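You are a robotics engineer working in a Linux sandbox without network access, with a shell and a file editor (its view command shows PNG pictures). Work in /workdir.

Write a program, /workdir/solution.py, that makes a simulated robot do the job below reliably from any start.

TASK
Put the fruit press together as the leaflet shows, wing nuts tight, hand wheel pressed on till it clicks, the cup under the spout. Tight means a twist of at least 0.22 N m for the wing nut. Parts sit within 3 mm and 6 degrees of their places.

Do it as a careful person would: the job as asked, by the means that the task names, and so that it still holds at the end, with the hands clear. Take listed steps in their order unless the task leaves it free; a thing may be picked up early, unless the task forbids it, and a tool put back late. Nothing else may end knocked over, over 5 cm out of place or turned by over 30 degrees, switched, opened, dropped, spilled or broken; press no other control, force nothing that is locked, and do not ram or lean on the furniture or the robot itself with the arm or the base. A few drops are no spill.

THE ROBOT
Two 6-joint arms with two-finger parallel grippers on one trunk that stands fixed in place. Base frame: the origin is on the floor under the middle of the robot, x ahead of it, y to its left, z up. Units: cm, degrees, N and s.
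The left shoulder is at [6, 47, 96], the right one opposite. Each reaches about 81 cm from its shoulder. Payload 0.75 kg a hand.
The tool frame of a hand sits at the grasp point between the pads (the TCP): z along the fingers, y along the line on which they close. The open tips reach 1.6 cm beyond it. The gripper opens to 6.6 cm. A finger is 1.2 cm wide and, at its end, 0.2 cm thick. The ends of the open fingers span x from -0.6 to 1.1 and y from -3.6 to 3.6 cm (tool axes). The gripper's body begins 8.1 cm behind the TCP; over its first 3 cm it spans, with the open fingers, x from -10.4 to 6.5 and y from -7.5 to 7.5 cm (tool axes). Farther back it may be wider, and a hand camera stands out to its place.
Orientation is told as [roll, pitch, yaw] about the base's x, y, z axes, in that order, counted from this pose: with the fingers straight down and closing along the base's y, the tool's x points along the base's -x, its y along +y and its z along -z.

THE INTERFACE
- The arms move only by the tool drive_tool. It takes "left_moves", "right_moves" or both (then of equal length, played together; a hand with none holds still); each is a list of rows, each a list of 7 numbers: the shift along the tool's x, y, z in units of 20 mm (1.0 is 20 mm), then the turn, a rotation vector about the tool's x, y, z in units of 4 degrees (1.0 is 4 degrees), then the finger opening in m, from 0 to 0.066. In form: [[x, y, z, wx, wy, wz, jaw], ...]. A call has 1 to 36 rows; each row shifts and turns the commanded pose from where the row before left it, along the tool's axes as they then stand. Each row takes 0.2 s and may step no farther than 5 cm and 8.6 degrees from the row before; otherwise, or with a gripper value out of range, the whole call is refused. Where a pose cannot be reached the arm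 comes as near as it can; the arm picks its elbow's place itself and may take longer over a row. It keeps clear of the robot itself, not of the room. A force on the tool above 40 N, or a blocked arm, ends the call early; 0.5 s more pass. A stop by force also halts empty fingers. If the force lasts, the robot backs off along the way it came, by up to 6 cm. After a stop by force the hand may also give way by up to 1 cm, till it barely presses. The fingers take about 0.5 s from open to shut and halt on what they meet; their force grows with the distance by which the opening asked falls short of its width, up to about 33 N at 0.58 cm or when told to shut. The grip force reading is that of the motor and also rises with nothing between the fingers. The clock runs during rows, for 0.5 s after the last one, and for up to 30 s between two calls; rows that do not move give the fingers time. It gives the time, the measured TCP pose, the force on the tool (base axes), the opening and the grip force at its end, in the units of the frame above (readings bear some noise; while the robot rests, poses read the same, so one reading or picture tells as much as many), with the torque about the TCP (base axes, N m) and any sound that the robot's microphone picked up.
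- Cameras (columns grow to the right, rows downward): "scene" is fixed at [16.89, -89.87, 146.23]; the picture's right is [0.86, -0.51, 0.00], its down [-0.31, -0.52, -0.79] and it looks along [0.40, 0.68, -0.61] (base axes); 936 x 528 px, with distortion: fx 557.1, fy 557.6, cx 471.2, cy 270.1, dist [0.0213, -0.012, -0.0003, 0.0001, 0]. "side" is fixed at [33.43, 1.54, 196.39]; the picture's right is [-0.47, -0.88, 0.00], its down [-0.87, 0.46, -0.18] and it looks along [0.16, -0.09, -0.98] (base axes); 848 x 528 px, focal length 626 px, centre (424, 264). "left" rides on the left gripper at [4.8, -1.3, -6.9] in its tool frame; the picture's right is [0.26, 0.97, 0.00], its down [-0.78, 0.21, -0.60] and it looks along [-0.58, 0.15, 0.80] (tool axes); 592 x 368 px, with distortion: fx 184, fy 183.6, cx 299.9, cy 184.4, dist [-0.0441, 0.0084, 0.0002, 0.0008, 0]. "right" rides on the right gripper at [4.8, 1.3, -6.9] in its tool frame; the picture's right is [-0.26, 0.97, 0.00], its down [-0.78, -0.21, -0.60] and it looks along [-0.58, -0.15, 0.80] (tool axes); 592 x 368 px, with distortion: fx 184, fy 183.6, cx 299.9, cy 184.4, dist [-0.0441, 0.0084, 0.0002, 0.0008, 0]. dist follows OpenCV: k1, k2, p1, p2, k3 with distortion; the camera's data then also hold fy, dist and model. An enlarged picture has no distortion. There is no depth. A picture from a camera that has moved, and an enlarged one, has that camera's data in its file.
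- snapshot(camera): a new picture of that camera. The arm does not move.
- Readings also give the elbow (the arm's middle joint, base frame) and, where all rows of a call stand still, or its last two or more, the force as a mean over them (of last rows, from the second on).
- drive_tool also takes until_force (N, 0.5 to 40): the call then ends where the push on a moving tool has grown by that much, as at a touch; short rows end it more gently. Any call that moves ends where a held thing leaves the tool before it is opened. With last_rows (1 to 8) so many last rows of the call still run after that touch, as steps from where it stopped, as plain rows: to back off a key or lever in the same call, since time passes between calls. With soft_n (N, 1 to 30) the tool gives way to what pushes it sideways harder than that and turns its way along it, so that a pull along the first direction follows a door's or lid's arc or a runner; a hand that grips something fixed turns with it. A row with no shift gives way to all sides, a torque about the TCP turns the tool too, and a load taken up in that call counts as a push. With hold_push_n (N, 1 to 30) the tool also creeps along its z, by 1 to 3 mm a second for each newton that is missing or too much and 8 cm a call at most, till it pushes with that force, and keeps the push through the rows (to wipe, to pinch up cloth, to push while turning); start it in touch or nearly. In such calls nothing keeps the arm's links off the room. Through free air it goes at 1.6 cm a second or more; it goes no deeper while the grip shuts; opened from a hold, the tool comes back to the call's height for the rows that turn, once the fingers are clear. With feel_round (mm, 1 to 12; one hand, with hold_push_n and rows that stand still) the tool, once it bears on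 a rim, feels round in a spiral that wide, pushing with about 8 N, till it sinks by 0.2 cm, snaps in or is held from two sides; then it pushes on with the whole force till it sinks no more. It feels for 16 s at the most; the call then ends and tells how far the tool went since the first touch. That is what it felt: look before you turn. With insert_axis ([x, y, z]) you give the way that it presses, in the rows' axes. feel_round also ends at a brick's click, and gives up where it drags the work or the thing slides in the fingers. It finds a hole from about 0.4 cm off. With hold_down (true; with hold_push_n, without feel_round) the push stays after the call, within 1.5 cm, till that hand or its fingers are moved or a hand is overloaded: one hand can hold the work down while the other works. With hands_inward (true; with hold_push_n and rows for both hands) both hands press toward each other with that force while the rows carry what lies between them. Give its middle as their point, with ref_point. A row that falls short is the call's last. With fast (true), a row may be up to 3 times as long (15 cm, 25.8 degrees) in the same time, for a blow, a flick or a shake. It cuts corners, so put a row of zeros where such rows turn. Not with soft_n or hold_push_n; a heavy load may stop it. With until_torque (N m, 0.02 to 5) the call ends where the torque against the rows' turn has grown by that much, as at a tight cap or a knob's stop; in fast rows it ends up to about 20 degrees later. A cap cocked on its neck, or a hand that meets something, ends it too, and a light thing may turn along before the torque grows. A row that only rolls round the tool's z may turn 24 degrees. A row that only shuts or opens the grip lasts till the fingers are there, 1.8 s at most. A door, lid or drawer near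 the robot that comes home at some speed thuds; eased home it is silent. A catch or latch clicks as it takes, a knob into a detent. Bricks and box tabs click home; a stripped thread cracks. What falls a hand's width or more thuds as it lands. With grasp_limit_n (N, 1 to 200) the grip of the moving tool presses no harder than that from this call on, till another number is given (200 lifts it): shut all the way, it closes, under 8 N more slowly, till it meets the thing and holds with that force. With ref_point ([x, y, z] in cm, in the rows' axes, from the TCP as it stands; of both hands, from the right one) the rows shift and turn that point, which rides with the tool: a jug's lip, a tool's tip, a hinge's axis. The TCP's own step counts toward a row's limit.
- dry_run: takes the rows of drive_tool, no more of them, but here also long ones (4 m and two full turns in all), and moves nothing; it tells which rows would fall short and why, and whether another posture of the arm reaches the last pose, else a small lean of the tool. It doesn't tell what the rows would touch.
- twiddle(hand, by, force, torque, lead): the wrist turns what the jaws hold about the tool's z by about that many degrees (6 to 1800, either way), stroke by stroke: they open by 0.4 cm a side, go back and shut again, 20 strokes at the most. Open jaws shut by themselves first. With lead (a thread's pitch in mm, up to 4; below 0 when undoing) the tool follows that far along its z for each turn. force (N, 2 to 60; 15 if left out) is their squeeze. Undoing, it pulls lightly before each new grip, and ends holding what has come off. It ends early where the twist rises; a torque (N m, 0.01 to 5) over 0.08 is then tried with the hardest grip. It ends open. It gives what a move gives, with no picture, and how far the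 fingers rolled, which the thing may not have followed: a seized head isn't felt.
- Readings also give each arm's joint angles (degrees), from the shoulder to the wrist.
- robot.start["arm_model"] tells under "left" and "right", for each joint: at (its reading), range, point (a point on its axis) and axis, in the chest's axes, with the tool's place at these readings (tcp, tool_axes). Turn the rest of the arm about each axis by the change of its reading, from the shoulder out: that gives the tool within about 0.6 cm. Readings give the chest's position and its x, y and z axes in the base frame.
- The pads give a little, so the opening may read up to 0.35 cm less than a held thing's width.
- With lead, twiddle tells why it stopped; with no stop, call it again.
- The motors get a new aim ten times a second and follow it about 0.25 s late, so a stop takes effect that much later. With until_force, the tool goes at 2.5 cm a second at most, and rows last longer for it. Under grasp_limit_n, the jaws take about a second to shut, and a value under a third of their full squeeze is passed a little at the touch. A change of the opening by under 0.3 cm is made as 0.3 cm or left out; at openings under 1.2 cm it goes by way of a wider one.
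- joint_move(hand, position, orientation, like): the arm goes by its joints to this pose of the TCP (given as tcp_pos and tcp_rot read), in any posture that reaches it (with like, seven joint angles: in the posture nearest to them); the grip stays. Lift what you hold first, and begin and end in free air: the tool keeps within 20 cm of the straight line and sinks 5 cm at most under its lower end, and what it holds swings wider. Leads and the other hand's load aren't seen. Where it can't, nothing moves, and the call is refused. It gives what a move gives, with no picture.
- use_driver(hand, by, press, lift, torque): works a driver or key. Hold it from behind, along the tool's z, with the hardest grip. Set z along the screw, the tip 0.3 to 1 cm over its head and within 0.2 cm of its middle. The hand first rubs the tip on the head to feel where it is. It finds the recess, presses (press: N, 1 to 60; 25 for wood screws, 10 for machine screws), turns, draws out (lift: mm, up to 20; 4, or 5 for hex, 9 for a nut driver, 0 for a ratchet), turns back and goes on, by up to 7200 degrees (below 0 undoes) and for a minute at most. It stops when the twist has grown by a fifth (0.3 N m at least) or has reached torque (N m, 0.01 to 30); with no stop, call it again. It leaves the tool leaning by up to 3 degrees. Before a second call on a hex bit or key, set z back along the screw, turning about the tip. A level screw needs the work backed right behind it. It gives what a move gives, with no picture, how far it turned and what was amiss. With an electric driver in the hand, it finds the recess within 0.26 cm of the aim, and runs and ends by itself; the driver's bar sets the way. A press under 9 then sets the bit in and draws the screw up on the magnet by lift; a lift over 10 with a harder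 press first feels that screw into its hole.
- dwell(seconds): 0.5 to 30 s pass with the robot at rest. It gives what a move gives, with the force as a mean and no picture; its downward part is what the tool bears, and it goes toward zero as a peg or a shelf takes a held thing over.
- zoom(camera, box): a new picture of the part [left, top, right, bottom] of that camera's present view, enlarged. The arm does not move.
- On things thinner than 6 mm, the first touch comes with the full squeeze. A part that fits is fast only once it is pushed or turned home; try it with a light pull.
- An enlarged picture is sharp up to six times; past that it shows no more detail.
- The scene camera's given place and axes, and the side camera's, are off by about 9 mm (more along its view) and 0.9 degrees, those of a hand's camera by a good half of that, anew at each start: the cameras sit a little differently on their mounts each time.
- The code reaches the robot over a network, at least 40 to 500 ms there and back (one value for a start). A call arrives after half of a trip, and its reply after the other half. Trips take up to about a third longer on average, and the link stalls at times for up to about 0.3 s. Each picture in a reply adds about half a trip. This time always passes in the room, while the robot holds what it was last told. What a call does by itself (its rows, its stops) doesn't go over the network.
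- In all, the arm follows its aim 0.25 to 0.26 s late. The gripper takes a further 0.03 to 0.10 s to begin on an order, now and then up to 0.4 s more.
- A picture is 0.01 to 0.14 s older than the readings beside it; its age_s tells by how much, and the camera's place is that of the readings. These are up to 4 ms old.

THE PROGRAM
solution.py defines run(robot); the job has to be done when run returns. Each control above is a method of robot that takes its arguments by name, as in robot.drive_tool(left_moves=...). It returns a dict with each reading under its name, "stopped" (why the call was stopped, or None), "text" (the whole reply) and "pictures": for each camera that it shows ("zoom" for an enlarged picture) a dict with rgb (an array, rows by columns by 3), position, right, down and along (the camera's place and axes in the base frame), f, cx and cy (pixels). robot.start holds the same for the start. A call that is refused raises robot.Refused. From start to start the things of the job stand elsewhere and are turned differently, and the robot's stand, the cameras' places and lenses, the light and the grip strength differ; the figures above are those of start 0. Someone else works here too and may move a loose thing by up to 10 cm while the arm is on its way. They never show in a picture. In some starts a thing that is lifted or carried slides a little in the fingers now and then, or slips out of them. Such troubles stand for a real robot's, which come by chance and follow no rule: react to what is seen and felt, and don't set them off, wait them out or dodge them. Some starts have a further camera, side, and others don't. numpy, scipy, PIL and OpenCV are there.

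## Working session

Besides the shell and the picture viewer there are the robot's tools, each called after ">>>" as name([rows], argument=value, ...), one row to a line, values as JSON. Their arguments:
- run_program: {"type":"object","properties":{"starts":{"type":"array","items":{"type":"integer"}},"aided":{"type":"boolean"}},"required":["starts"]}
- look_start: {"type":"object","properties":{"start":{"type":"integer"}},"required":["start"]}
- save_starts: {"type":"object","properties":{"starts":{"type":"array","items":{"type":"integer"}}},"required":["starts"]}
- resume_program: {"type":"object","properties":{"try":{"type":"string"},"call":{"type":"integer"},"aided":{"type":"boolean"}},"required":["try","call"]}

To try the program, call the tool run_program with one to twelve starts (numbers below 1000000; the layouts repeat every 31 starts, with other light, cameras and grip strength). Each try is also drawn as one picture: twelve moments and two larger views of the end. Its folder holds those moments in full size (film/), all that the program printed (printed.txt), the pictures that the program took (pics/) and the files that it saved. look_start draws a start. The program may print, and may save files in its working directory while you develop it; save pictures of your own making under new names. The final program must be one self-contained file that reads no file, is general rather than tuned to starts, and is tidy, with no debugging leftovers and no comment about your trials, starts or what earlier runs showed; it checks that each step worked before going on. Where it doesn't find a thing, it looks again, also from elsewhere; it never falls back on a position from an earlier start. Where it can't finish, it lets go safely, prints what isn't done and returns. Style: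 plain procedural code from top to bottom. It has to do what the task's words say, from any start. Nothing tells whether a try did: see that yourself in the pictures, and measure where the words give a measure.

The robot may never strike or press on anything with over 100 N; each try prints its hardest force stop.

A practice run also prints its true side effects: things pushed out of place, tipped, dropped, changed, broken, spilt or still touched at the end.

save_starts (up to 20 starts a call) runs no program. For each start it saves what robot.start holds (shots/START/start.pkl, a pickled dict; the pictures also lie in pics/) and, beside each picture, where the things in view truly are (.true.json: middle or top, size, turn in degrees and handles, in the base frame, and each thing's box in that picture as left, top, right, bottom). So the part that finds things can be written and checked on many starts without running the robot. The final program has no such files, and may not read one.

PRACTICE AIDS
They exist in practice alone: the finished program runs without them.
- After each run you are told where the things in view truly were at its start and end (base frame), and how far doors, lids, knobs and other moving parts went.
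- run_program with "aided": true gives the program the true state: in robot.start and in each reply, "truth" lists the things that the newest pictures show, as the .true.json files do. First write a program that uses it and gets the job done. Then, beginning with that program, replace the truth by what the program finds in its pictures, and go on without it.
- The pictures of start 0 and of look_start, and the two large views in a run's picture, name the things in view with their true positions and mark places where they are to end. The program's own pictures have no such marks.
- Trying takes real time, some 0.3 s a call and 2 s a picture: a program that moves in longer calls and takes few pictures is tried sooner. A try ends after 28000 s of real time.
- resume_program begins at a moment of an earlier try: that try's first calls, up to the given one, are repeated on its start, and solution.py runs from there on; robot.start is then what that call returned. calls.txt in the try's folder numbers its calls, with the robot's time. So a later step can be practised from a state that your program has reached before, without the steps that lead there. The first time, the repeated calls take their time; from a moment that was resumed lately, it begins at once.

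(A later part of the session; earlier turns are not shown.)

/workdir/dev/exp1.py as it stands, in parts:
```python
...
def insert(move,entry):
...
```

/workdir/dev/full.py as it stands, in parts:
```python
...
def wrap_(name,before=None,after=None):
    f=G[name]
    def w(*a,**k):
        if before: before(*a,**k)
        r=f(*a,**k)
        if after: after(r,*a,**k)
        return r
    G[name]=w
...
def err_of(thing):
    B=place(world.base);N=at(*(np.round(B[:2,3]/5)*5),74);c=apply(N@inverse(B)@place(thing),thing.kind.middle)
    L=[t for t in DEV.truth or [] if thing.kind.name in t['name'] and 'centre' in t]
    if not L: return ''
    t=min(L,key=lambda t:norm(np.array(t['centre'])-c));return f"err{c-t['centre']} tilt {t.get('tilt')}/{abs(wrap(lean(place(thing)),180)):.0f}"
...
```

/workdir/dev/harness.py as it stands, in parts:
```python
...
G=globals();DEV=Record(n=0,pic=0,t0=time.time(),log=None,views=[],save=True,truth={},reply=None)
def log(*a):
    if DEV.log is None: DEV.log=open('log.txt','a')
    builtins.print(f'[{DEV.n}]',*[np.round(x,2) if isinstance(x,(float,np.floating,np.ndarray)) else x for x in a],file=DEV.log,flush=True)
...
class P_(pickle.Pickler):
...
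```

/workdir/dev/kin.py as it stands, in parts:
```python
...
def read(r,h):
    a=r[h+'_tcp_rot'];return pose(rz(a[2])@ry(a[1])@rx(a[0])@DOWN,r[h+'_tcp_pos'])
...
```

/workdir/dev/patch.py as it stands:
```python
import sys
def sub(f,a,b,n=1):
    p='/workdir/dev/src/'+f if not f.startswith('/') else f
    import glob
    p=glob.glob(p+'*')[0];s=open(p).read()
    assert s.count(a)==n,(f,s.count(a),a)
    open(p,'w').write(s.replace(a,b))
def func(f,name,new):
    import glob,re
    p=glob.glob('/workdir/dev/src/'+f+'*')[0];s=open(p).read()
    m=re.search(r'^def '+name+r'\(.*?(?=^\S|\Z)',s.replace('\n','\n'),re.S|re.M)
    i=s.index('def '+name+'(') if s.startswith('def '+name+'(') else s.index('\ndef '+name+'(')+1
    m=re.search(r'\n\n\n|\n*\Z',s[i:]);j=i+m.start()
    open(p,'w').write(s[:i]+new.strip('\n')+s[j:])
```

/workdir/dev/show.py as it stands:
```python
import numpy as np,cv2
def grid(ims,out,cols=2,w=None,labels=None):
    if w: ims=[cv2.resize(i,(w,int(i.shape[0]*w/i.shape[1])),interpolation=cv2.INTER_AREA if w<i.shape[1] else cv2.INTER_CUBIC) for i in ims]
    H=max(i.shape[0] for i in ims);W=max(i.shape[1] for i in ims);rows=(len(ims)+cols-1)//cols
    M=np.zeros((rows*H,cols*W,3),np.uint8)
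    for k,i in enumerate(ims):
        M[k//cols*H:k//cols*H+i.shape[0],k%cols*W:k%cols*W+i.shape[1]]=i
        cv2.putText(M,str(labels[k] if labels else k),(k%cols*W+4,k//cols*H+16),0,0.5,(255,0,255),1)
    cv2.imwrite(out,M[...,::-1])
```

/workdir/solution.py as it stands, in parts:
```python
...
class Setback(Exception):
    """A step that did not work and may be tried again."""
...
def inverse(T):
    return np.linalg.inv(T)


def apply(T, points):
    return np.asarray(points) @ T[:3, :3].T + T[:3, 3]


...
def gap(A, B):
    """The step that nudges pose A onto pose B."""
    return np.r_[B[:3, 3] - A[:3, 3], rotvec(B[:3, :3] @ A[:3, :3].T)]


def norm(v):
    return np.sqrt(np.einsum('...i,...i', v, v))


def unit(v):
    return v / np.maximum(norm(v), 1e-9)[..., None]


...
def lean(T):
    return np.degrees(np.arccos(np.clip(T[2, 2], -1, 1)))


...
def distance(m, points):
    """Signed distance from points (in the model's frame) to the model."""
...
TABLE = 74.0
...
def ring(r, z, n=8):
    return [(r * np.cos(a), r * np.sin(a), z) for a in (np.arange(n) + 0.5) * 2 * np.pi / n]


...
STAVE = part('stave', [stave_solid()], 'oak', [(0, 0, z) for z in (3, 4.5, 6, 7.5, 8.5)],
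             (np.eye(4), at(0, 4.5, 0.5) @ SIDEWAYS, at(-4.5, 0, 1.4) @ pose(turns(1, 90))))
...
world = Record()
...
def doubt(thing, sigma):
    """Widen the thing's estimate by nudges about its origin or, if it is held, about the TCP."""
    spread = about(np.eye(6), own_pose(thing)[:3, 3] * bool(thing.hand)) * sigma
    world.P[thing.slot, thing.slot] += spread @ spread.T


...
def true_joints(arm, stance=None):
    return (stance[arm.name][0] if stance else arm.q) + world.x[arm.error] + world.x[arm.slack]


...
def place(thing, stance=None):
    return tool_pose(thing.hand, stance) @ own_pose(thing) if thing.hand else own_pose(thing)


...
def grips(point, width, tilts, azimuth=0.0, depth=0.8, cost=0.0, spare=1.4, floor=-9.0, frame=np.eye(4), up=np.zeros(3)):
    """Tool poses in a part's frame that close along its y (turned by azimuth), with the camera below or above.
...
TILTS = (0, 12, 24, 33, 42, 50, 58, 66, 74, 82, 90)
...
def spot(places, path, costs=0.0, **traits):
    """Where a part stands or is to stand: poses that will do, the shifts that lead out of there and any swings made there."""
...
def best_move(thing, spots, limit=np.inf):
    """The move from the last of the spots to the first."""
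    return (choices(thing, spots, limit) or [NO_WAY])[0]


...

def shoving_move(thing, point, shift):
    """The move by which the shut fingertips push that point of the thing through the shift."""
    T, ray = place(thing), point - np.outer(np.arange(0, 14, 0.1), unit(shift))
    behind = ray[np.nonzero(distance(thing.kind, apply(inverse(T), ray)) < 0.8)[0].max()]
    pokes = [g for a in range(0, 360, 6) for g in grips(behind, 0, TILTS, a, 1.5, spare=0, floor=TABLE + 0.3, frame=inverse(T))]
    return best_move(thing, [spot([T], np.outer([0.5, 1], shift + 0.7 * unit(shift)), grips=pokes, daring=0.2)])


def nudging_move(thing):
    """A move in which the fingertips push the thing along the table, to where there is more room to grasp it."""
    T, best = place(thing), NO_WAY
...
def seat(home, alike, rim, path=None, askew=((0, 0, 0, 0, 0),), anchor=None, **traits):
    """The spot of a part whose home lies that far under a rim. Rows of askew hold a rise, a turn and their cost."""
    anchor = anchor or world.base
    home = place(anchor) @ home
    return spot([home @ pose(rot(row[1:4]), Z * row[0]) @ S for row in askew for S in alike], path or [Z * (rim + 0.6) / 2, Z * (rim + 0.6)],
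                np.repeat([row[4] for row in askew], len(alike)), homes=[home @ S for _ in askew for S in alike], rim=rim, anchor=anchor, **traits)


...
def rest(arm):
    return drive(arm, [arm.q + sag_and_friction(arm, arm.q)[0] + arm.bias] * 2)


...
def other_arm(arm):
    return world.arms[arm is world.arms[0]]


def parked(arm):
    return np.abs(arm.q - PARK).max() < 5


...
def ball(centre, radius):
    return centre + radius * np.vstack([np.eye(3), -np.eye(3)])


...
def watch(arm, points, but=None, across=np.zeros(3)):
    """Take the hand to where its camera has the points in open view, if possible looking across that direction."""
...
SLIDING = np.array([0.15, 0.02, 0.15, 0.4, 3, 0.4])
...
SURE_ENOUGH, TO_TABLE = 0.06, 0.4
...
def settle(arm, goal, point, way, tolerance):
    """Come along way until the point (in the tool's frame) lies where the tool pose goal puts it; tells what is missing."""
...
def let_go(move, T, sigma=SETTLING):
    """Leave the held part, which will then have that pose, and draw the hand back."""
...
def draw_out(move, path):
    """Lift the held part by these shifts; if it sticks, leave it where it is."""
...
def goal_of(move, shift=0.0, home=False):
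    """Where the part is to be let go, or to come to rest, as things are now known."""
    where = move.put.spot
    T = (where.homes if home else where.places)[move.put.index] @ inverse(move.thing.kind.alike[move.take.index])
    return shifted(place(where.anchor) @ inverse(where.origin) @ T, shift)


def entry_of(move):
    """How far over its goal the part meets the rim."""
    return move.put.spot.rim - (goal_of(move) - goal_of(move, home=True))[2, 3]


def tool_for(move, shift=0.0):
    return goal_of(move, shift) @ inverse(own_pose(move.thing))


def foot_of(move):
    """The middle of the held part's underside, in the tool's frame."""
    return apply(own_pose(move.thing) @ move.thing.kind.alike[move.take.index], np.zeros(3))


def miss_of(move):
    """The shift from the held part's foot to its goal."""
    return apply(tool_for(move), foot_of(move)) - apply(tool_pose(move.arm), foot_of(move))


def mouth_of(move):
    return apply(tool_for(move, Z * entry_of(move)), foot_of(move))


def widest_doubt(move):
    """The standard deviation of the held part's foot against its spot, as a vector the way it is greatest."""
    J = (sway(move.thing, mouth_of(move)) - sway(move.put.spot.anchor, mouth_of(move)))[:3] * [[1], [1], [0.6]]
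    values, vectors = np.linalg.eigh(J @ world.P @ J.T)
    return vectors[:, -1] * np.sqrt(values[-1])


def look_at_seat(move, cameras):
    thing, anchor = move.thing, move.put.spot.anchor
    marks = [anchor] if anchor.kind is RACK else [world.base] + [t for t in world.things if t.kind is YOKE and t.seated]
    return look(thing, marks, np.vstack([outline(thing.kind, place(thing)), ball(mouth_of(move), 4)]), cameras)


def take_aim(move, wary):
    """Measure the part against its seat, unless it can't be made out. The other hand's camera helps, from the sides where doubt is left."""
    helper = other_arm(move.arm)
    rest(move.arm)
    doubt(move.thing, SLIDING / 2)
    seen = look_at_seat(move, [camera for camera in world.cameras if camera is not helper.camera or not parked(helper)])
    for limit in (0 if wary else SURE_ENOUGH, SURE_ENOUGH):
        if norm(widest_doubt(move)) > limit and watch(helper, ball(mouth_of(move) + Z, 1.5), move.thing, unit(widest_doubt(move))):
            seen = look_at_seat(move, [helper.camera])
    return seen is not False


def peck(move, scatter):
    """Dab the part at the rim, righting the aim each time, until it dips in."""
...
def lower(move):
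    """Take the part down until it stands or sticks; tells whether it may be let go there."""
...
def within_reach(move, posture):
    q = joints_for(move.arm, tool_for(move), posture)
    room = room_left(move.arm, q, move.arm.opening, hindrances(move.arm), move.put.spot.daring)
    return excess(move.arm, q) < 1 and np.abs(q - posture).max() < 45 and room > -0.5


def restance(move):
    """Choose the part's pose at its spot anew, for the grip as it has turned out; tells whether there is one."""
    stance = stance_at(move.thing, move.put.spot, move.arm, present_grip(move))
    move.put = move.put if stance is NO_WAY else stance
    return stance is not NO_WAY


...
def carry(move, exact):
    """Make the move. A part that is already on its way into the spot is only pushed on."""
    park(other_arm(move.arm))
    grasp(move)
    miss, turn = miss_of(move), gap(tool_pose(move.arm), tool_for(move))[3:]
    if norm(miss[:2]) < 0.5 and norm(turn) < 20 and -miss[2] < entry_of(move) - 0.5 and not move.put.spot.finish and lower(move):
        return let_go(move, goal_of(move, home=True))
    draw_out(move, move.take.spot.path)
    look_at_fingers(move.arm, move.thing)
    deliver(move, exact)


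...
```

View /workdir/pics/m.jpg

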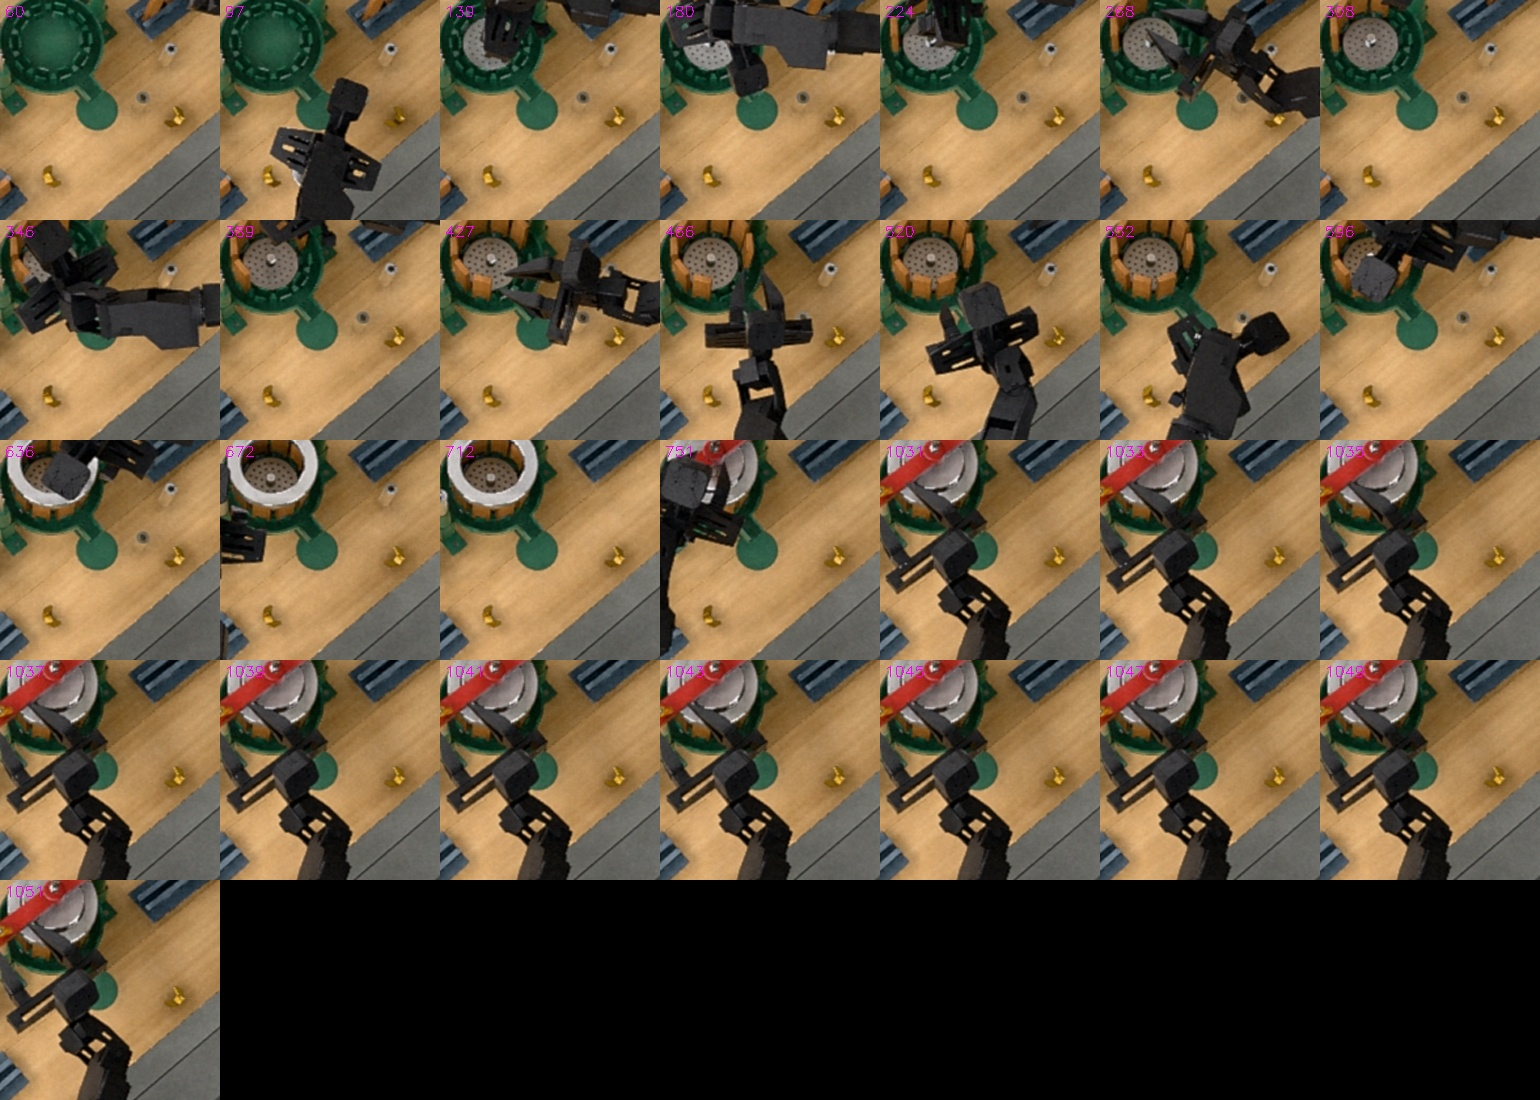

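```bash
cd /workdir/dev; cat load.py; echo ----; cat mock.py; echo ----; cat lg.py; echo ----; cat why.py; cat src/f_vision.py
```

```text
import glob,os
os.environ.setdefault('OMP_NUM_THREADS','1')
def load(g,upto='z'):
    for f in sorted(glob.glob('/workdir/dev/src/*.py')):
        if os.path.basename(f)[0]<=upto: exec(compile(open(f).read(),f,'exec'),g)
----
# offline test of the whole job: ideal arms, stubbed vision, collision audit of every row
from t_plan import *
import dbg,traceback,importlib
G=vars(dbg);src={}
for f in ('l_fasten','m_job'): exec(compile(open(f'/workdir/dev/src/{f}.py').read(),f'/workdir/dev/src/{f}.py','exec'),G)
M=Record(width={},out=[],worst={},calls=0,pics=0,label='',rows=0)
def note(s): print(s,end=' ',flush=True)
class Fake:
    class Refused(Exception): pass
    def __init__(s): s.cmd={a.name:a.q+sag_and_friction(a,a.q)[0] for a in world.arms};s.q={a.name:a.q.copy() for a in world.arms};s.gap={'left':6.6,'right':6.6}
    def go(s,a,aim):
        s.cmd[a.name]=aim;sag,fr=sag_and_friction(a,s.q[a.name]);s.q[a.name]=np.clip(s.q[a.name],aim-sag-fr,aim-sag+fr);M.rows+=1
        if AUDIT: audit(a,s.q[a.name],s.gap[a.name])
    def reply(s,text=''):
        M.calls+=1;r=dict(t=0,stopped=None,text=text)
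        for a in world.arms:
            q=s.q[a.name];T=forward(a,q)
            r.update({a.name+'_joint angles':np.insert(q*a.mirror,2,0),a.name+'_tcp_pos':T[:3,3],a.name+'_tcp_rot':Rotation.from_matrix(T[:3,:3]@FINGERS_DOWN).as_euler('xyz',degrees=True),
                      a.name+'_finger_gap':s.gap[a.name],a.name+'_ft_torque':[0,0,M.twist()],a.name+'_ft_force':[0,0,0]})
        return r
    def drive_tool(s,**k):
        a=next(a for a in world.arms if a.name+'_moves' in k);rows=np.array(k[a.name+'_moves']);T=forward(a,s.cmd[a.name])
        if not 1<=len(rows)<=36 or norm(rows[:,:3]).max()*2>5 or norm(rows[:,3:6]).max()*4>8.6 or not np.isfinite(rows).all():
            note(f'REFUSED[{len(rows)} {norm(rows[:,:3]).max()*2:.1f} {norm(rows[:,3:6]).max()*4:.1f} {sys._getframe(3).f_code.co_name}/{sys._getframe(4).f_code.co_name}]');raise s.Refused
        for r in rows:
            T=T@pose(rot(r[3:6]*4),r[:3]*2);s.gap[a.name]=r[6]*100 if r[6]>0 else M.width[a.name]
            s.go(a,backward(a,T,s.cmd[a.name]))
        return s.reply('snap')
    def joint_move(s,hand,position,orientation,like):
        a=next(a for a in world.arms if a.name==hand);s.go(a,np.delete(like,2)*a.mirror);return s.reply()
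M.twist=lambda:0.0
AUDIT=True
def audit(a,q,gap_):
    if M.label in('tighten','press_home','start_thread') and M.rows%5: return
    sh=arm_shapes(a,q,gap_)[:5]
    o=other_arm(a);T=[t for t in world.things if t is not a.held and not (t is M.thing and M.label in ('grasp','carry','draw_out','deliver','tighten','let_go'))]
    O=shapes_of(T)+room()+arm_shapes(o,o.q,o.opening);names=[t.kind.name for t in T]+['table','wall','trunk']+['other']*7
    if a.held and M.label not in('let_go','thread_in','lower','grasp','draw_out','press_home','start_thread'): sh.append((a.held.kind,tool_at(a,q)@own_pose(a.held)))
    if clearance(sh,scenery(O),0.1)<-0.12:
        d,n=min((clearance([x],scenery([y]),1),(NAMES+['held'])[i]+'/'+names[j]) for i,x in enumerate(sh) for j,y in enumerate(O))
        f=sys._getframe(3);st=[]
        while f and len(st)<7: st.append(f.f_code.co_name);f=f.f_back
        key=M.thing.kind.name[:3]+':'+n+'@'+'<'.join([x for x in st if x not in('drive','follow','call','w')][:2])
        M.worst[key]=min(M.worst.get(key,0),d)
def wrap_(name,before=None,after=None):
    f=G[name]
    def w(*a,**k):
        old,M.label=M.label,name
        if before: before(*a,**k)
        try: r=f(*a,**k)
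        finally: M.label=old
        return after(r,*a,**k) if after else r
    G[name]=w
def bf(m): M.width[m.arm.name]=m.grip.width-0.15;M.thing=m.thing
wrap_('grasp',bf);wrap_('draw_out');wrap_('carry')
for n in('let_go','thread_in','press_home','deliver'): wrap_(n)
def lower(m): G['glide'](m.arm,tool_for(m,-Z*(0.2+goal_of(m)[2,3]-goal_of(m,home=True)[2,3])));return True
G['lower']=lower;wrap_('lower')
_st=G['start_thread']
def start_thread(m,side):
    g=G['glide'];n=[0]
    def once(*a,**k):
        n[0]+=1
        if n[0]==1: g(*a,**k)
    G['glide']=once
    try: return _st(m,side)
    finally: G['glide']=g
G['start_thread']=start_thread;wrap_('start_thread')
def bt(arm,nut,side):
    n=[0];M.width[arm.name]=0.9;M.thing=nut;note(f'sw{np.ptp(swing_range(arm,side)):.0f}')
    def tw(): n[0]+=1;return 0.0 if n[0]<25 else 1.0
    M.twist=tw
def at_(r,*a): M.twist=lambda:0.0
wrap_('tighten',bt,at_)
def nm(r,kind,*a):
    m,last=r
    if not last or m.cost>10: note(f'{m.thing.kind.name[:3]}:{m.arm.name[0]}{gname(m.grip)}:{m.cost:.0f}'+'>'*(not last)+'!'*(kind is not m.thing.kind))
    return r
wrap_('choose_move',after=nm)
def tv(c,p=None): M.pics+=1;return Record(camera=c)
import warnings;warnings.simplefilter("ignore")
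G.update(TO_TABLE=0.3,reconsider=lambda *a:0,widest_doubt=lambda m:X*(0.1 if os.environ.get('HELP') else 0.01),take_view=tv,fit=lambda t,v,l=0:True,measure=lambda t,v:None,survey=lambda:None,set_up=lambda r:None,print=lambda s:note('{'+s.replace('trying again: ','')+' '+M.thing.kind.name+'@'+'>'.join(f.name for f in traceback.extract_tb(sys.exc_info()[2]) if f.name not in('w','install','<lambda>','run'))+'}'))
if os.environ.get('QUICK'):
    def f_(m): pass
    def d_(m,last): M.thing=m.thing;reseat(m.thing,goal_of(m,home=True),STANDING)
    G.update(carry=d_,park=lambda a:0,inspect=lambda *a:0,tighten=lambda *a:0,check_table=lambda:0)
def loc_(t): world.things.append(t);return True
G['locate']=loc_
G['SETBACKS']=1 if os.environ.get('QUICK') else 2
def prepare(s):
    setup(s);world.robot=Fake();M.worst={};M.calls=M.pics=M.rows=0;M.thing=world.base
    for a in world.arms: a.aim=world.robot.cmd[a.name]
if os.environ.get('SKIP'): G['STEPS']=[s for s in G['STEPS'] if not any(x in s[0] for x in os.environ['SKIP'].split(','))]
if __name__=='__main__':
  for s in map(int,sys.argv[1:]):
    prepare(s);t0=time.process_time();print(s,place(world.base)[:2,3],end=' ')
    try: G['run'](world.robot)
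    except Exception: traceback.print_exc(limit=-4)
    print(f'| {M.calls} calls {M.rows} rows {M.pics} pics',round(time.process_time()-t0),'s',{k:round(float(v),1) for k,v in M.worst.items()} or '',flush=True)
----
# usage: lg.py run from to [maxchars]  : condensed log between call numbers
import sys,glob,re
d=sorted(glob.glob('/workdir/runs/*'+sys.argv[1]))[-1];a,b=(int(sys.argv[2]),int(sys.argv[3])) if len(sys.argv)>3 else (0,99999)
brief=len(sys.argv)<=3;out=[];last=None
for l in open(d+'/log.txt').read().split('\n'):
    m=re.match(r'\[(\d+)\]',l)
    if not m: 
        if l.strip(): out.append(l[:200])
        continue
    if not a<=int(m[1])<=b or ' search ' in l and 'S' not in sys.argv: continue
    if brief and not re.search('SAY|MOVE|LOSE|LOCATE|TEXT|REFUSED|END|Trace|ASIDE',l): continue
    l=re.sub(r'\(the readings are.*|; the commanded pose.*| open [\d. ]+$|trying again: ','',l);l=re.sub(r'\[ +','[',re.sub(' +',' ',l))
    if l==last: continue
    last=l;out.append(l[:190])
print(d,*out,sep='\n')
----
from harness import *
NAMES=['fing','palm','mount','lens','fore']
def why(thing,where,arm,label=''):
    out=[]
    for g in thing.kind.grips:
        tools,Q,c=reaches(where,arm,g)
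        if not np.isfinite(c.min()): continue
        s=stance_at(thing,where,arm,g)
        if s: out.append(f'{gname(g)}={s.cost:.1f}');continue
        k=c.argmin();oth=[t for t in world.things if t is not thing];sh=arm_shapes(arm,Q[k],g.opening)[:5]
        O=list(zip([t.kind.name for t in oth]+['table','wall','trunk','self'],shapes_of(oth)+room()+[(thing.kind,where.places[k])]))
        d,n=min((clearance([a],scenery([o]),2)-(0.5 if i else 0),NAMES[i]+'/'+on) for i,a in enumerate(sh) for on,o in O)
        out.append(f'{gname(g)}:{n}{d:.1f}')
    print(label,arm.name,' '.join(out))
def things(kind): return [t for t in world.things if t.kind is kind]


# ---------------------------------------------------------------- fitting models to pictures

TABLE_COLOUR = [5.0, 0.28, 0.33]
STAVE_CORE = np.array([(x, 0, z) for x in (-0.8, 0, 0.8) for z in np.linspace(0.6, STAVE_LENGTH - 0.6, 14)])


def present_stance():
    return {arm.name: (arm.q, arm.opening) for arm in world.arms}


def make_view(camera, picture):
    """The picture as brightness and two colour contrasts, with the robot's stance when it was taken."""
    mix = np.array([[1 / 3, 1 / 3, 1 / 3], [1.5, -1.5, 0], [0, 1, -1]], np.float32)
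    image = cv2.GaussianBlur(cv2.transform(np.log(picture['rgb'].astype(np.float32) + 16), mix), (0, 0), 0.8)
    return Record(camera=camera, lens=lens_of(picture), image=image, stance=present_stance(), maps={})


def project(lens, points):
    """Pixels of points in the camera's frame."""
    xy = points[..., :2] / np.maximum(points[..., 2:], 0.3)
    if lens.dist is not None:
        k1, k2, p1, p2, _ = lens.dist
        x, y = xy[..., 0], xy[..., 1]
        r2 = np.minimum(x * x + y * y, 9)
        g = 1 + k1 * r2 + k2 * r2 * r2
        xy = np.stack([x * g + 2 * p1 * x * y + p2 * (r2 + 2 * x * x), y * g + p1 * (r2 + 2 * y * y) + 2 * p2 * x * y], -1)
    return xy * lens.f + lens.centre


def in_picture(lens, points):
    uv = project(lens, points)
    return np.all((uv > 3) & (uv < lens.size - 4), -1) & (points[..., 2] > 1)


def sample(image, uv):
    uv = uv.astype(np.float32)
    return cv2.remap(image, uv[..., 0], uv[..., 1], cv2.INTER_LINEAR)


def screens(camera, stance, but=None):
    """All that may stand in the camera's line of sight."""
    shapes = shapes_of([thing for thing in world.things if thing is not but], stance)
    for arm in world.arms:
        own = arm_shapes(arm, true_joints(arm, stance), stance[arm.name][1])
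        shapes += own[but is arm.fingers:1 if camera.hand is arm else None]
    return shapes


def in_sight(camera, points, stance, but=None, lens=None):
    C = place(camera, stance)
    return in_picture(lens or camera.lens, apply(inverse(C), points)) & ~hidden_by(screens(camera, stance, but), C[:3, 3], points)


def rounded(points, along, eye):
    """A stave's edges are rounded: where one forms the outline, that lies a little farther out."""
    across = unit(np.cross(along, eye - points))
    share = np.sum(unit(np.sign(points - STAVE.middle) * (np.abs(along) < 0.5)) * across, 1, keepdims=True)
    return points + across * STAVE_ROUNDING * (np.sign(share) - share) * (np.abs(share) > 0.707)


def visible_marks(thing, camera, lens, stance, most=350):
    """Points and directions, in the room, of the thing's marks that the camera sees."""
    kind = thing.kind or fingers(round(stance[thing.hand.name][1], 2))
    T, C = place(thing, stance), place(camera, stance)
    eye = apply(inverse(T), C[:3, 3])
    points = rounded(kind.marks[:, :3], kind.marks[:, 3:6], eye) if kind is STAVE else seen_from(kind.marks, eye)
    k = np.nonzero(in_picture(lens, apply(inverse(C) @ T, points)))[0][:3 * most]
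    k = k[~blocks(kind, eye, points[k])]
    k = k[~hidden_by(screens(camera, stance, thing), C[:3, 3], apply(T, points[k]))][:most]
    return apply(T, points[k]), kind.marks[k, 3:6] @ T[:3, :3].T


def grain(view, level):
    """Edge strength times twice the edge's direction, smoothed to that level of a pyramid."""
    if ('grain', level) not in view.maps:
        if level:
            field = cv2.pyrDown(grain(view, level - 1)) * 1.6
        else:
            gx, gy = cv2.Sobel(view.image, cv2.CV_32F, 1, 0) / 4, cv2.Sobel(view.image, cv2.CV_32F, 0, 1) / 4
            xx, xy, yy = (gx * gx).sum(2), (gx * gy).sum(2), (gy * gy).sum(2)
            field = np.dstack([yy - xx, -2 * xy]) / (xx + yy + 0.02)[..., None]
        view.maps['grain', level] = field
    return view.maps['grain', level]


def grain_match(view, level, uv, along):
    field = sample(grain(view, level), uv / 2 ** level)
    x, y = along[..., 0], along[..., 1]
    return field[..., 0] * (x * x - y * y) + field[..., 1] * 2 * x * y


def lock_on(view, uv, along, G, S, spread):
    """The likeliest nudge within the covariance S that lays the marks on edges; G takes nudges to pixels."""
    values, vectors = np.linalg.eigh(S)
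    root = vectors * np.sqrt(np.maximum(values, 0))
    pixels = (G[:120] @ root).reshape(-1, 6)
    kept, width = np.zeros((1, 6)), 1.3
    while width * spread > 0.8:
        tries = kept[world.random.integers(len(kept), size=1200)] + width * world.random.normal(size=(1200, 6))
        tries[:len(kept)] = kept
        level = int(np.clip(np.log2(width * spread / 2.5), 0, 4))
        moved = uv[:120] + (tries @ pixels.T).reshape(len(tries), -1, 2)
        score = grain_match(view, level, moved, along[:120]).mean(1) - 0.004 * np.sum(tries ** 2, 1)
        kept, width = tries[np.argsort(-score)[:20]], width * 0.5
    return root @ kept[0]


def nearest_edges(view, uv, along, reach):
    """How far across each mark the best edge within reach lies, and how clear that edge is."""
    step = max(1.0, reach / 8)
    s = np.arange(-np.ceil(reach / step) - 2, np.ceil(reach / step) + 3) * step
    across = uv[:, None] + s[:, None] * np.c_[-along[:, 1], along[:, 0]][:, None]
    profile = sum(sample(view.image, across + k * along[:, None]) for k in (-1.5, 0, 1.5)) / 3
    slope = norm(profile[:, 2:] - profile[:, :-2])
    inner = slope[:, 1:-1]
    peaks = (inner >= slope[:, :-2]) & (inner > slope[:, 2:]) & (inner > 0.05)
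    merit = np.where(peaks, np.sqrt(inner) * np.exp(-(s[2:-2] / reach) ** 2), 0)
    i, j = np.arange(len(uv)), merit.argmax(1)
    a, b, c = slope[i, j], slope[i, j + 1], slope[i, j + 2]
    return s[j + 2] + step * 0.5 * (a - c) / np.minimum(a - 2 * b + c, -1e-6), peaks[i, j] * np.minimum(b / 0.2, 1)


def table_colour(camera):
    return np.median(camera.tables or [TABLE_COLOUR], 0)


def oaken(stave, view, points):
    """How fully the view shows those of the stave's points that it sees in a colour warmer than the table's, or in deep shade."""
    uv = project(view.lens, apply(inverse(place(view.camera, view.stance)), points))
    seen = in_sight(view.camera, points, view.stance, stave, view.lens)
    light, red, yellow = (sample(view.image, uv[None])[0, seen] - table_colour(view.camera)).T
    return np.clip(1.25 - 2 * np.sum((red + yellow < 0.08) & (light > -1.55)) / (len(light) + 4), 0, 1)


def measure(thing, view):
    """Fit the thing's model to the view. The result is the nudge of the thing against the camera."""
    points, directions = visible_marks(thing, view.camera, view.lens, view.stance)
    if len(points) < 15:
        return None
    centre, into = points.mean(0), inverse(place(view.camera, view.stance))
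    J = sway(thing, centre, view.stance) - sway(view.camera, centre, view.stance)
    S = J @ world.P @ J.T + 1e-8 * np.eye(6)
    scale = view.lens.f[0] / np.median(apply(into, points)[:, 2])
    noise = np.hypot(0.45, 0.015 * scale)

    def linearise(nudge):
        R = rot(nudge[3:])
        levers = (points - centre) @ R.T
        local = apply(into, centre + nudge[:3] + levers)
        uv = project(view.lens, local)
        G = np.stack([project(view.lens, local + 0.01 * axis) - uv for axis in into[:3, :3].T], -1) / 0.01
        along = unit(np.einsum('nij,nj->ni', G, directions @ R.T))
        return uv, along, np.concatenate([G, np.radians(np.cross(levers[:, None], G))], -1)

    uv, along, G = linearise(np.zeros(6))
    spread = np.sqrt(np.einsum('nij,jk,nik->', G, S, G) / len(G) / 2)
    nudge = lock_on(view, uv, along, G, S, spread)
    for reach in np.array([8, 6, 5, 4, 4]) * noise:
        uv, along, G = linearise(nudge)
        offset, clear = nearest_edges(view, uv, along, reach)
        A = G[:, 1] * along[:, :1] - G[:, 0] * along[:, 1:]
        weight = clear / (1 + (3 * offset / reach) ** 2) ** 2
        weight *= min(0.3, 25 / max(weight.sum(), 1)) / noise ** 2
        H = A.T @ (A * weight[:, None])
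        gain = np.linalg.inv(np.eye(6) + H @ S)
        pull = gain @ (A.T @ (weight * (offset + A @ nudge)))
        nudge = S @ pull
    agrees = (clear > 0) & (np.abs(offset) < 2 * noise)
    quality = np.mean(agrees * np.clip(2 * grain_match(view, 0, uv[None], along)[0] + 0.5, 0, 1))
    if thing.kind is STAVE:
        quality *= oaken(thing, view, centre + nudge[:3] + (apply(place(thing, view.stance), STAVE_CORE) - centre) @ rot(nudge[3:]).T)
    return Record(J=J, pull=pull, firmness=gain @ H, nudge=nudge, surprise=np.sqrt(nudge @ pull), count=len(points), scale=min(scale, 60), quality=quality)


def believe(fit):
    PJ = world.P @ fit.J.T
    world.x = world.x + PJ @ fit.pull
    world.P = world.P - PJ @ fit.firmness @ PJ.T
    world.P = (world.P + world.P.T) / 2
```

```bash
cd /workdir/dev; cp ../solution.py solution_059.py; cat > p32.py <<'E'
from patch import *
func('k_','take_aim','''
def take_aim(move, *limits):
    """Measure the part against its seat, unless it can't be made out. The other hand's camera helps, from the sides where
    more doubt is left than the limits allow."""
    helper = other_arm(move.arm)
    rest(move.arm)
    doubt(move.thing, SLIDING / 2)
    seen = look_at_seat(move, [camera for camera in world.cameras if camera is not helper.camera or not parked(helper)])
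    for limit in limits:
        if norm(widest_doubt(move)) > limit and watch(helper, ball(mouth_of(move) + Z, 1.5), move.thing, unit(widest_doubt(move))):
            seen = look_at_seat(move, [helper.camera])
    return seen is not False
''')
func('k_','thread_in','''
def gone_in(move):
    """A stave may give way in the fingers instead of going in: see that its foot is down between the walls."""
    if move.thing.kind is not STAVE:
        return True
    doubt(move.thing, 2 * SLIDING)
    seen = take_aim(move, 2 * SURE_ENOUGH)
    miss, entry = miss_of(move), entry_of(move)
    return seen and norm(miss[:2]) < 0.5 and entry + miss[2] > min(0.5, entry / 3)


def thread_in(move):
    """Bring the part from just over its rim down into its seat. An aim that has to be changed much is taken again."""
    arm, where = move.arm, move.put.spot
    way = 0.8 * unit(where.path[0])
    for attempt in range(6):
        with suppress(Bump):
            settle(arm, tool_for(move, Z * (entry_of(move) + 0.6)), foot_of(move), way, 0.3)
            meant = tool_for(move)
            aimed = take_aim(move, 0 if attempt % 2 else SURE_ENOUGH, SURE_ENOUGH)
            if not (within_reach(move, true_joints(arm)) or restance(move) and within_reach(move, true_joints(arm))):
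                break
            if norm(gap(meant, tool_for(move)) * [1, 1, 1, 0.14, 0.14, 0.03]) < 1.2:
                entry = entry_of(move)
                settle(arm, tool_for(move, Z * (entry + 0.4)), foot_of(move), way, 0.15)
                if aimed and peck(move, 0.04 * attempt * bool(entry)) and (not entry or lower(move) and gone_in(move)):
                    if not where.finish or where.finish(move):
                        return
        draw_out(move, [Z * (entry_of(move) + 0.8 + miss_of(move)[2])])
    raise Setback(f'the {move.thing.kind.name} did not go in')
''')
sub('k_','''    if norm(miss[:2]) < 0.5 and norm(turn) < 20 and -miss[2] < entry_of(move) - 0.5 and not move.put.spot.finish and lower(move):
        return let_go(move, goal_of(move, home=True))''','''    if norm(miss[:2]) < 0.5 and norm(turn) < 20 and -miss[2] < entry_of(move) - 0.5 and not move.put.spot.finish:
        if lower(move) and gone_in(move):
            return let_go(move, goal_of(move, home=True))''')
func('h_','shoving_move','''
def shoving_move(thing, point, shift):
    """The move by which the shut fingertips push the thing through the shift, in line with the point: from behind, or from within a ring."""
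    T, ray = place(thing), point - np.outer(np.arange(-7, 14, 0.1), unit(shift))
    close = distance(thing.kind, apply(inverse(T), ray)) < 0.8
    *within, behind = ray[:-1][close[:-1] & ~close[1:]]
    tips = [behind] + [tip - 1.6 * unit(shift) for tip in within]
    pokes = [g for tip in tips for a in range(0, 360, 6) for g in grips(tip, 0, TILTS, a, 1.5, spare=0, floor=TABLE + 0.3, frame=inverse(T))]
    return best_move(thing, [spot([T], np.outer([0.5, 1], shift + 0.7 * unit(shift)), grips=pokes, daring=0.2)])
''')
E
python p32.py; cat >> full.py <<'E'
wrap_('gone_in',after=lambda r,m:m.thing.kind is STAVE and log('  GONE' if r else '  NOT GONE MOVE',miss_of(m),f'entry {entry_of(m):.2f} lean {lean(place(m.thing)):.1f}',err_of(m.thing)))
_cm=G['choose_move']
def cm_(kind,*a):
    try: return _cm(kind,*a)
    except Setback:
        with open(f'stuck_{DEV.n}.pkl','wb') as f: P_(f).dump((vars(world),DEV.n,kind.name))
        raise
G['choose_move']=cm_
E
cat > build.py <<'E'
import glob,sys
s=''.join(open(f).read() for f in sorted(glob.glob('/workdir/dev/src/*.py')))
compile(s,'solution.py','exec')
if sys.argv[1:]==['dev']: s="import sys;sys.path.insert(0,'/workdir/dev')\nfrom full import run\n"
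open('/workdir/solution.py','w').write(s)
print(len(s.splitlines()),'lines')
E
cat ../runs/050_start35/solution.py; echo "STOP=4" > cfg.py; python build.py dev; python -c "import full"
```

```text
import sys; sys.path.insert(0,'/workdir/dev')
from full import run
2 lines
```

>>> run_program(starts=[1011,1017,1019], aided=true)

```text
start 1011: the program ran to its end; ended at 431 s after 253 calls; force stops 1, the hardest at 46 N; side effects: none; picture: runs/060_start1011/film.png
truly, at the start (base frame, cm): oak stave middle [56.8, 38.5, 79.3], turned -90.0 degrees; oak stave middle [56.8, 33.3, 79.3], turned -90.0 degrees; oak stave middle [56.7, 28.1, 79.3], turned -90.0 degrees; oak stave middle [56.7, 22.9, 79.3], turned -90.0 degrees; oak stave middle [56.7, 17.7, 79.3], turned -90.0 degrees; oak stave middle [59.7, -24.2, 79.3], turned -93.0 degrees; oak stave middle [59.4, -29.4, 79.3], turned -93.0 degrees; oak stave middle [59.1, -34.5, 79.3], turned -93.0 degrees; oak stave middle [58.9, -39.7, 79.3], turned -93.0 degrees; oak stave middle [58.6, -44.9, 79.3], turned -93.0 degrees; post sleeve middle [59.6, 8.2, 77.0], turned 91.0 degrees; post sleeve middle [60.6, -12.8, 77.0], turned -161.0 degrees; strainer disc middle [44.2, 35.2, 75.5], turned -57.0 degrees; basket hoop middle [75.8, -27.0, 74.7], turned -153.0 degrees; press yoke middle [74.1, 12.7, 79.3], turned 71.0 degrees; enamel juice cup middle [49.5, 5.0, 75.9], turned 110.0 degrees
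truly, at the end (base frame, cm): oak stave middle [70.3, -1.7, 84.1], turned -108.0 degrees; oak stave middle [56.8, 33.3, 79.3], turned -90.0 degrees; oak stave middle [56.7, 28.1, 79.3], turned -90.0 degrees; oak stave middle [56.7, 22.9, 79.3], turned -90.0 degrees; oak stave middle [56.7, 17.7, 79.3], turned -90.0 degrees; oak stave middle [59.7, -24.2, 79.3], turned -93.0 degrees; oak stave middle [59.4, -29.4, 79.3], turned -93.0 degrees; oak stave middle [59.1, -34.5, 79.3], turned -93.0 degrees; oak stave middle [58.9, -39.7, 79.3], turned -93.0 degrees; oak stave middle [58.6, -44.9, 79.3], turned -93.0 degrees; post sleeve middle [59.6, 8.2, 77.0], turned 91.0 degrees; post sleeve middle [60.6, -12.8, 77.0], turned -161.0 degrees; strainer disc middle [65.2, -0.1, 81.1], turned -97.0 degrees; basket hoop middle [75.8, -27.0, 74.7], turned -153.0 degrees; press yoke middle [74.1, 12.7, 79.3], turned 71.0 degrees; enamel juice cup middle [49.5, 5.0, 75.9], turned 110.0 degrees
trying again: the strainer sits badly in the fingers
trying again: the arm met something on its way

start 1017: the program ran to its end; ended at 299 s after 159 calls; force stops 0; side effects: none; picture: runs/060_start1017/film.png
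truly, at the start (base frame, cm): oak stave middle [41.2, 31.4, 79.3], turned -88.0 degrees; oak stave middle [41.3, 26.2, 79.3], turned -88.0 degrees; oak stave middle [41.5, 21.1, 79.3], turned -88.0 degrees; oak stave middle [41.7, 15.9, 79.3], turned -88.0 degrees; oak stave middle [41.8, 10.7, 79.3], turned -88.0 degrees; oak stave middle [49.4, -27.3, 79.3], turned -92.0 degrees; oak stave middle [49.3, -32.5, 79.3], turned -92.0 degrees; oak stave middle [49.1, -37.7, 79.3], turned -92.0 degrees; oak stave middle [49.0, -42.9, 79.3], turned -92.0 degrees; oak stave middle [48.8, -48.1, 79.3], turned -92.0 degrees; post sleeve middle [39.0, -15.5, 77.0], turned 102.0 degrees; post sleeve middle [42.1, -24.3, 77.0], turned -77.0 degrees; strainer disc middle [53.6, 35.0, 75.5], turned -78.0 degrees; basket hoop middle [63.9, -32.3, 74.7], turned -173.0 degrees; press yoke middle [63.0, 5.1, 79.3], turned -90.0 degrees; enamel juice cup middle [52.7, 7.1, 75.9], turned -102.0 degrees
truly, at the end (base frame, cm): oak stave middle [41.2, 31.4, 79.3], turned -88.0 degrees; oak stave middle [41.3, 26.2, 79.3], turned -88.0 degrees; oak stave middle [41.5, 21.1, 79.3], turned -88.0 degrees; oak stave middle [41.7, 15.9, 79.3], turned -88.0 degrees; oak stave middle [41.8, 10.7, 79.3], turned -88.0 degrees; oak stave middle [49.1, -27.3, 79.3], turned -91.0 degrees; oak stave middle [60.3, -11.8, 84.1], turned 72.0 degrees; oak stave middle [48.9, -37.7, 79.3], turned -91.0 degrees; oak stave middle [48.8, -42.9, 79.3], turned -91.0 degrees; oak stave middle [48.8, -48.1, 79.3], turned -91.0 degrees; post sleeve middle [39.0, -15.5, 77.0], turned 102.0 degrees; post sleeve middle [42.1, -24.3, 77.0], turned -77.0 degrees; strainer disc middle [55.2, -10.1, 81.1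], turned -149.0 degrees; basket hoop middle [63.9, -32.3, 74.7], turned -173.0 degrees; press yoke middle [63.0, 5.1, 79.3], turned -90.0 degrees; enamel juice cup middle [52.7, 7.1, 75.9], turned -102.0 degrees

start 1019: the program ran to its end; ended at 293 s after 157 calls; force stops 0; side effects: none; picture: runs/060_start1019/film.png
truly, at the start (base frame, cm): oak stave middle [48.9, 32.7, 79.3], turned -78.0 degrees; oak stave middle [50.0, 27.6, 79.3], turned -78.0 degrees; oak stave middle [51.1, 22.5, 79.3], turned -78.0 degrees; oak stave middle [52.2, 17.4, 79.3], turned -78.0 degrees; oak stave middle [53.4, 12.4, 79.3], turned -78.0 degrees; oak stave middle [51.0, -29.6, 79.3], turned -90.0 degrees; oak stave middle [51.0, -34.8, 79.3], turned -90.0 degrees; oak stave middle [51.0, -40.0, 79.3], turned -90.0 degrees; oak stave middle [51.0, -45.2, 79.3], turned -90.0 degrees; oak stave middle [51.0, -50.4, 79.3], turned -90.0 degrees; post sleeve middle [40.1, 1.2, 77.0], turned -147.0 degrees; post sleeve middle [54.9, -58.2, 77.0], turned 118.0 degrees; strainer disc middle [37.6, 35.9, 75.5], turned -117.0 degrees; basket hoop middle [74.3, -39.1, 74.7], turned 103.0 degrees; press yoke middle [64.3, 7.3, 79.3], turned -86.0 degrees; enamel juice cup middle [32.2, -13.1, 75.9], turned 125.0 degrees
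truly, at the end (base frame, cm): oak stave middle [48.9, 32.7, 79.3], turned -78.0 degrees; oak stave middle [50.0, 27.6, 79.3], turned -78.0 degrees; oak stave middle [51.1, 22.5, 79.3], turned -78.0 degrees; oak stave middle [52.2, 17.4, 79.3], turned -78.0 degrees; oak stave middle [53.4, 12.4, 79.3], turned -78.0 degrees; oak stave middle [51.0, -29.6, 79.3], turned -90.0 degrees; oak stave middle [50.9, -34.8, 79.3], turned -90.0 degrees; oak stave middle [60.4, -11.7, 84.1], turned -108.0 degrees; oak stave middle [50.9, -45.2, 79.3], turned -90.0 degrees; oak stave middle [50.9, -50.4, 79.3], turned -90.0 degrees; post sleeve middle [40.1, 1.2, 77.0], turned -147.0 degrees; post sleeve middle [54.9, -58.2, 77.0], turned 118.0 degrees; strainer disc middle [55.1, -10.1, 81.1], turned -178.0 degrees; basket hoop middle [74.3, -39.1, 74.7], turned 103.0 degrees; press yoke middle [64.3, 7.3, 79.3], turned -86.0 degrees; enamel juice cup middle [32.2, -13.1, 75.9], turned 125.0 degrees
```

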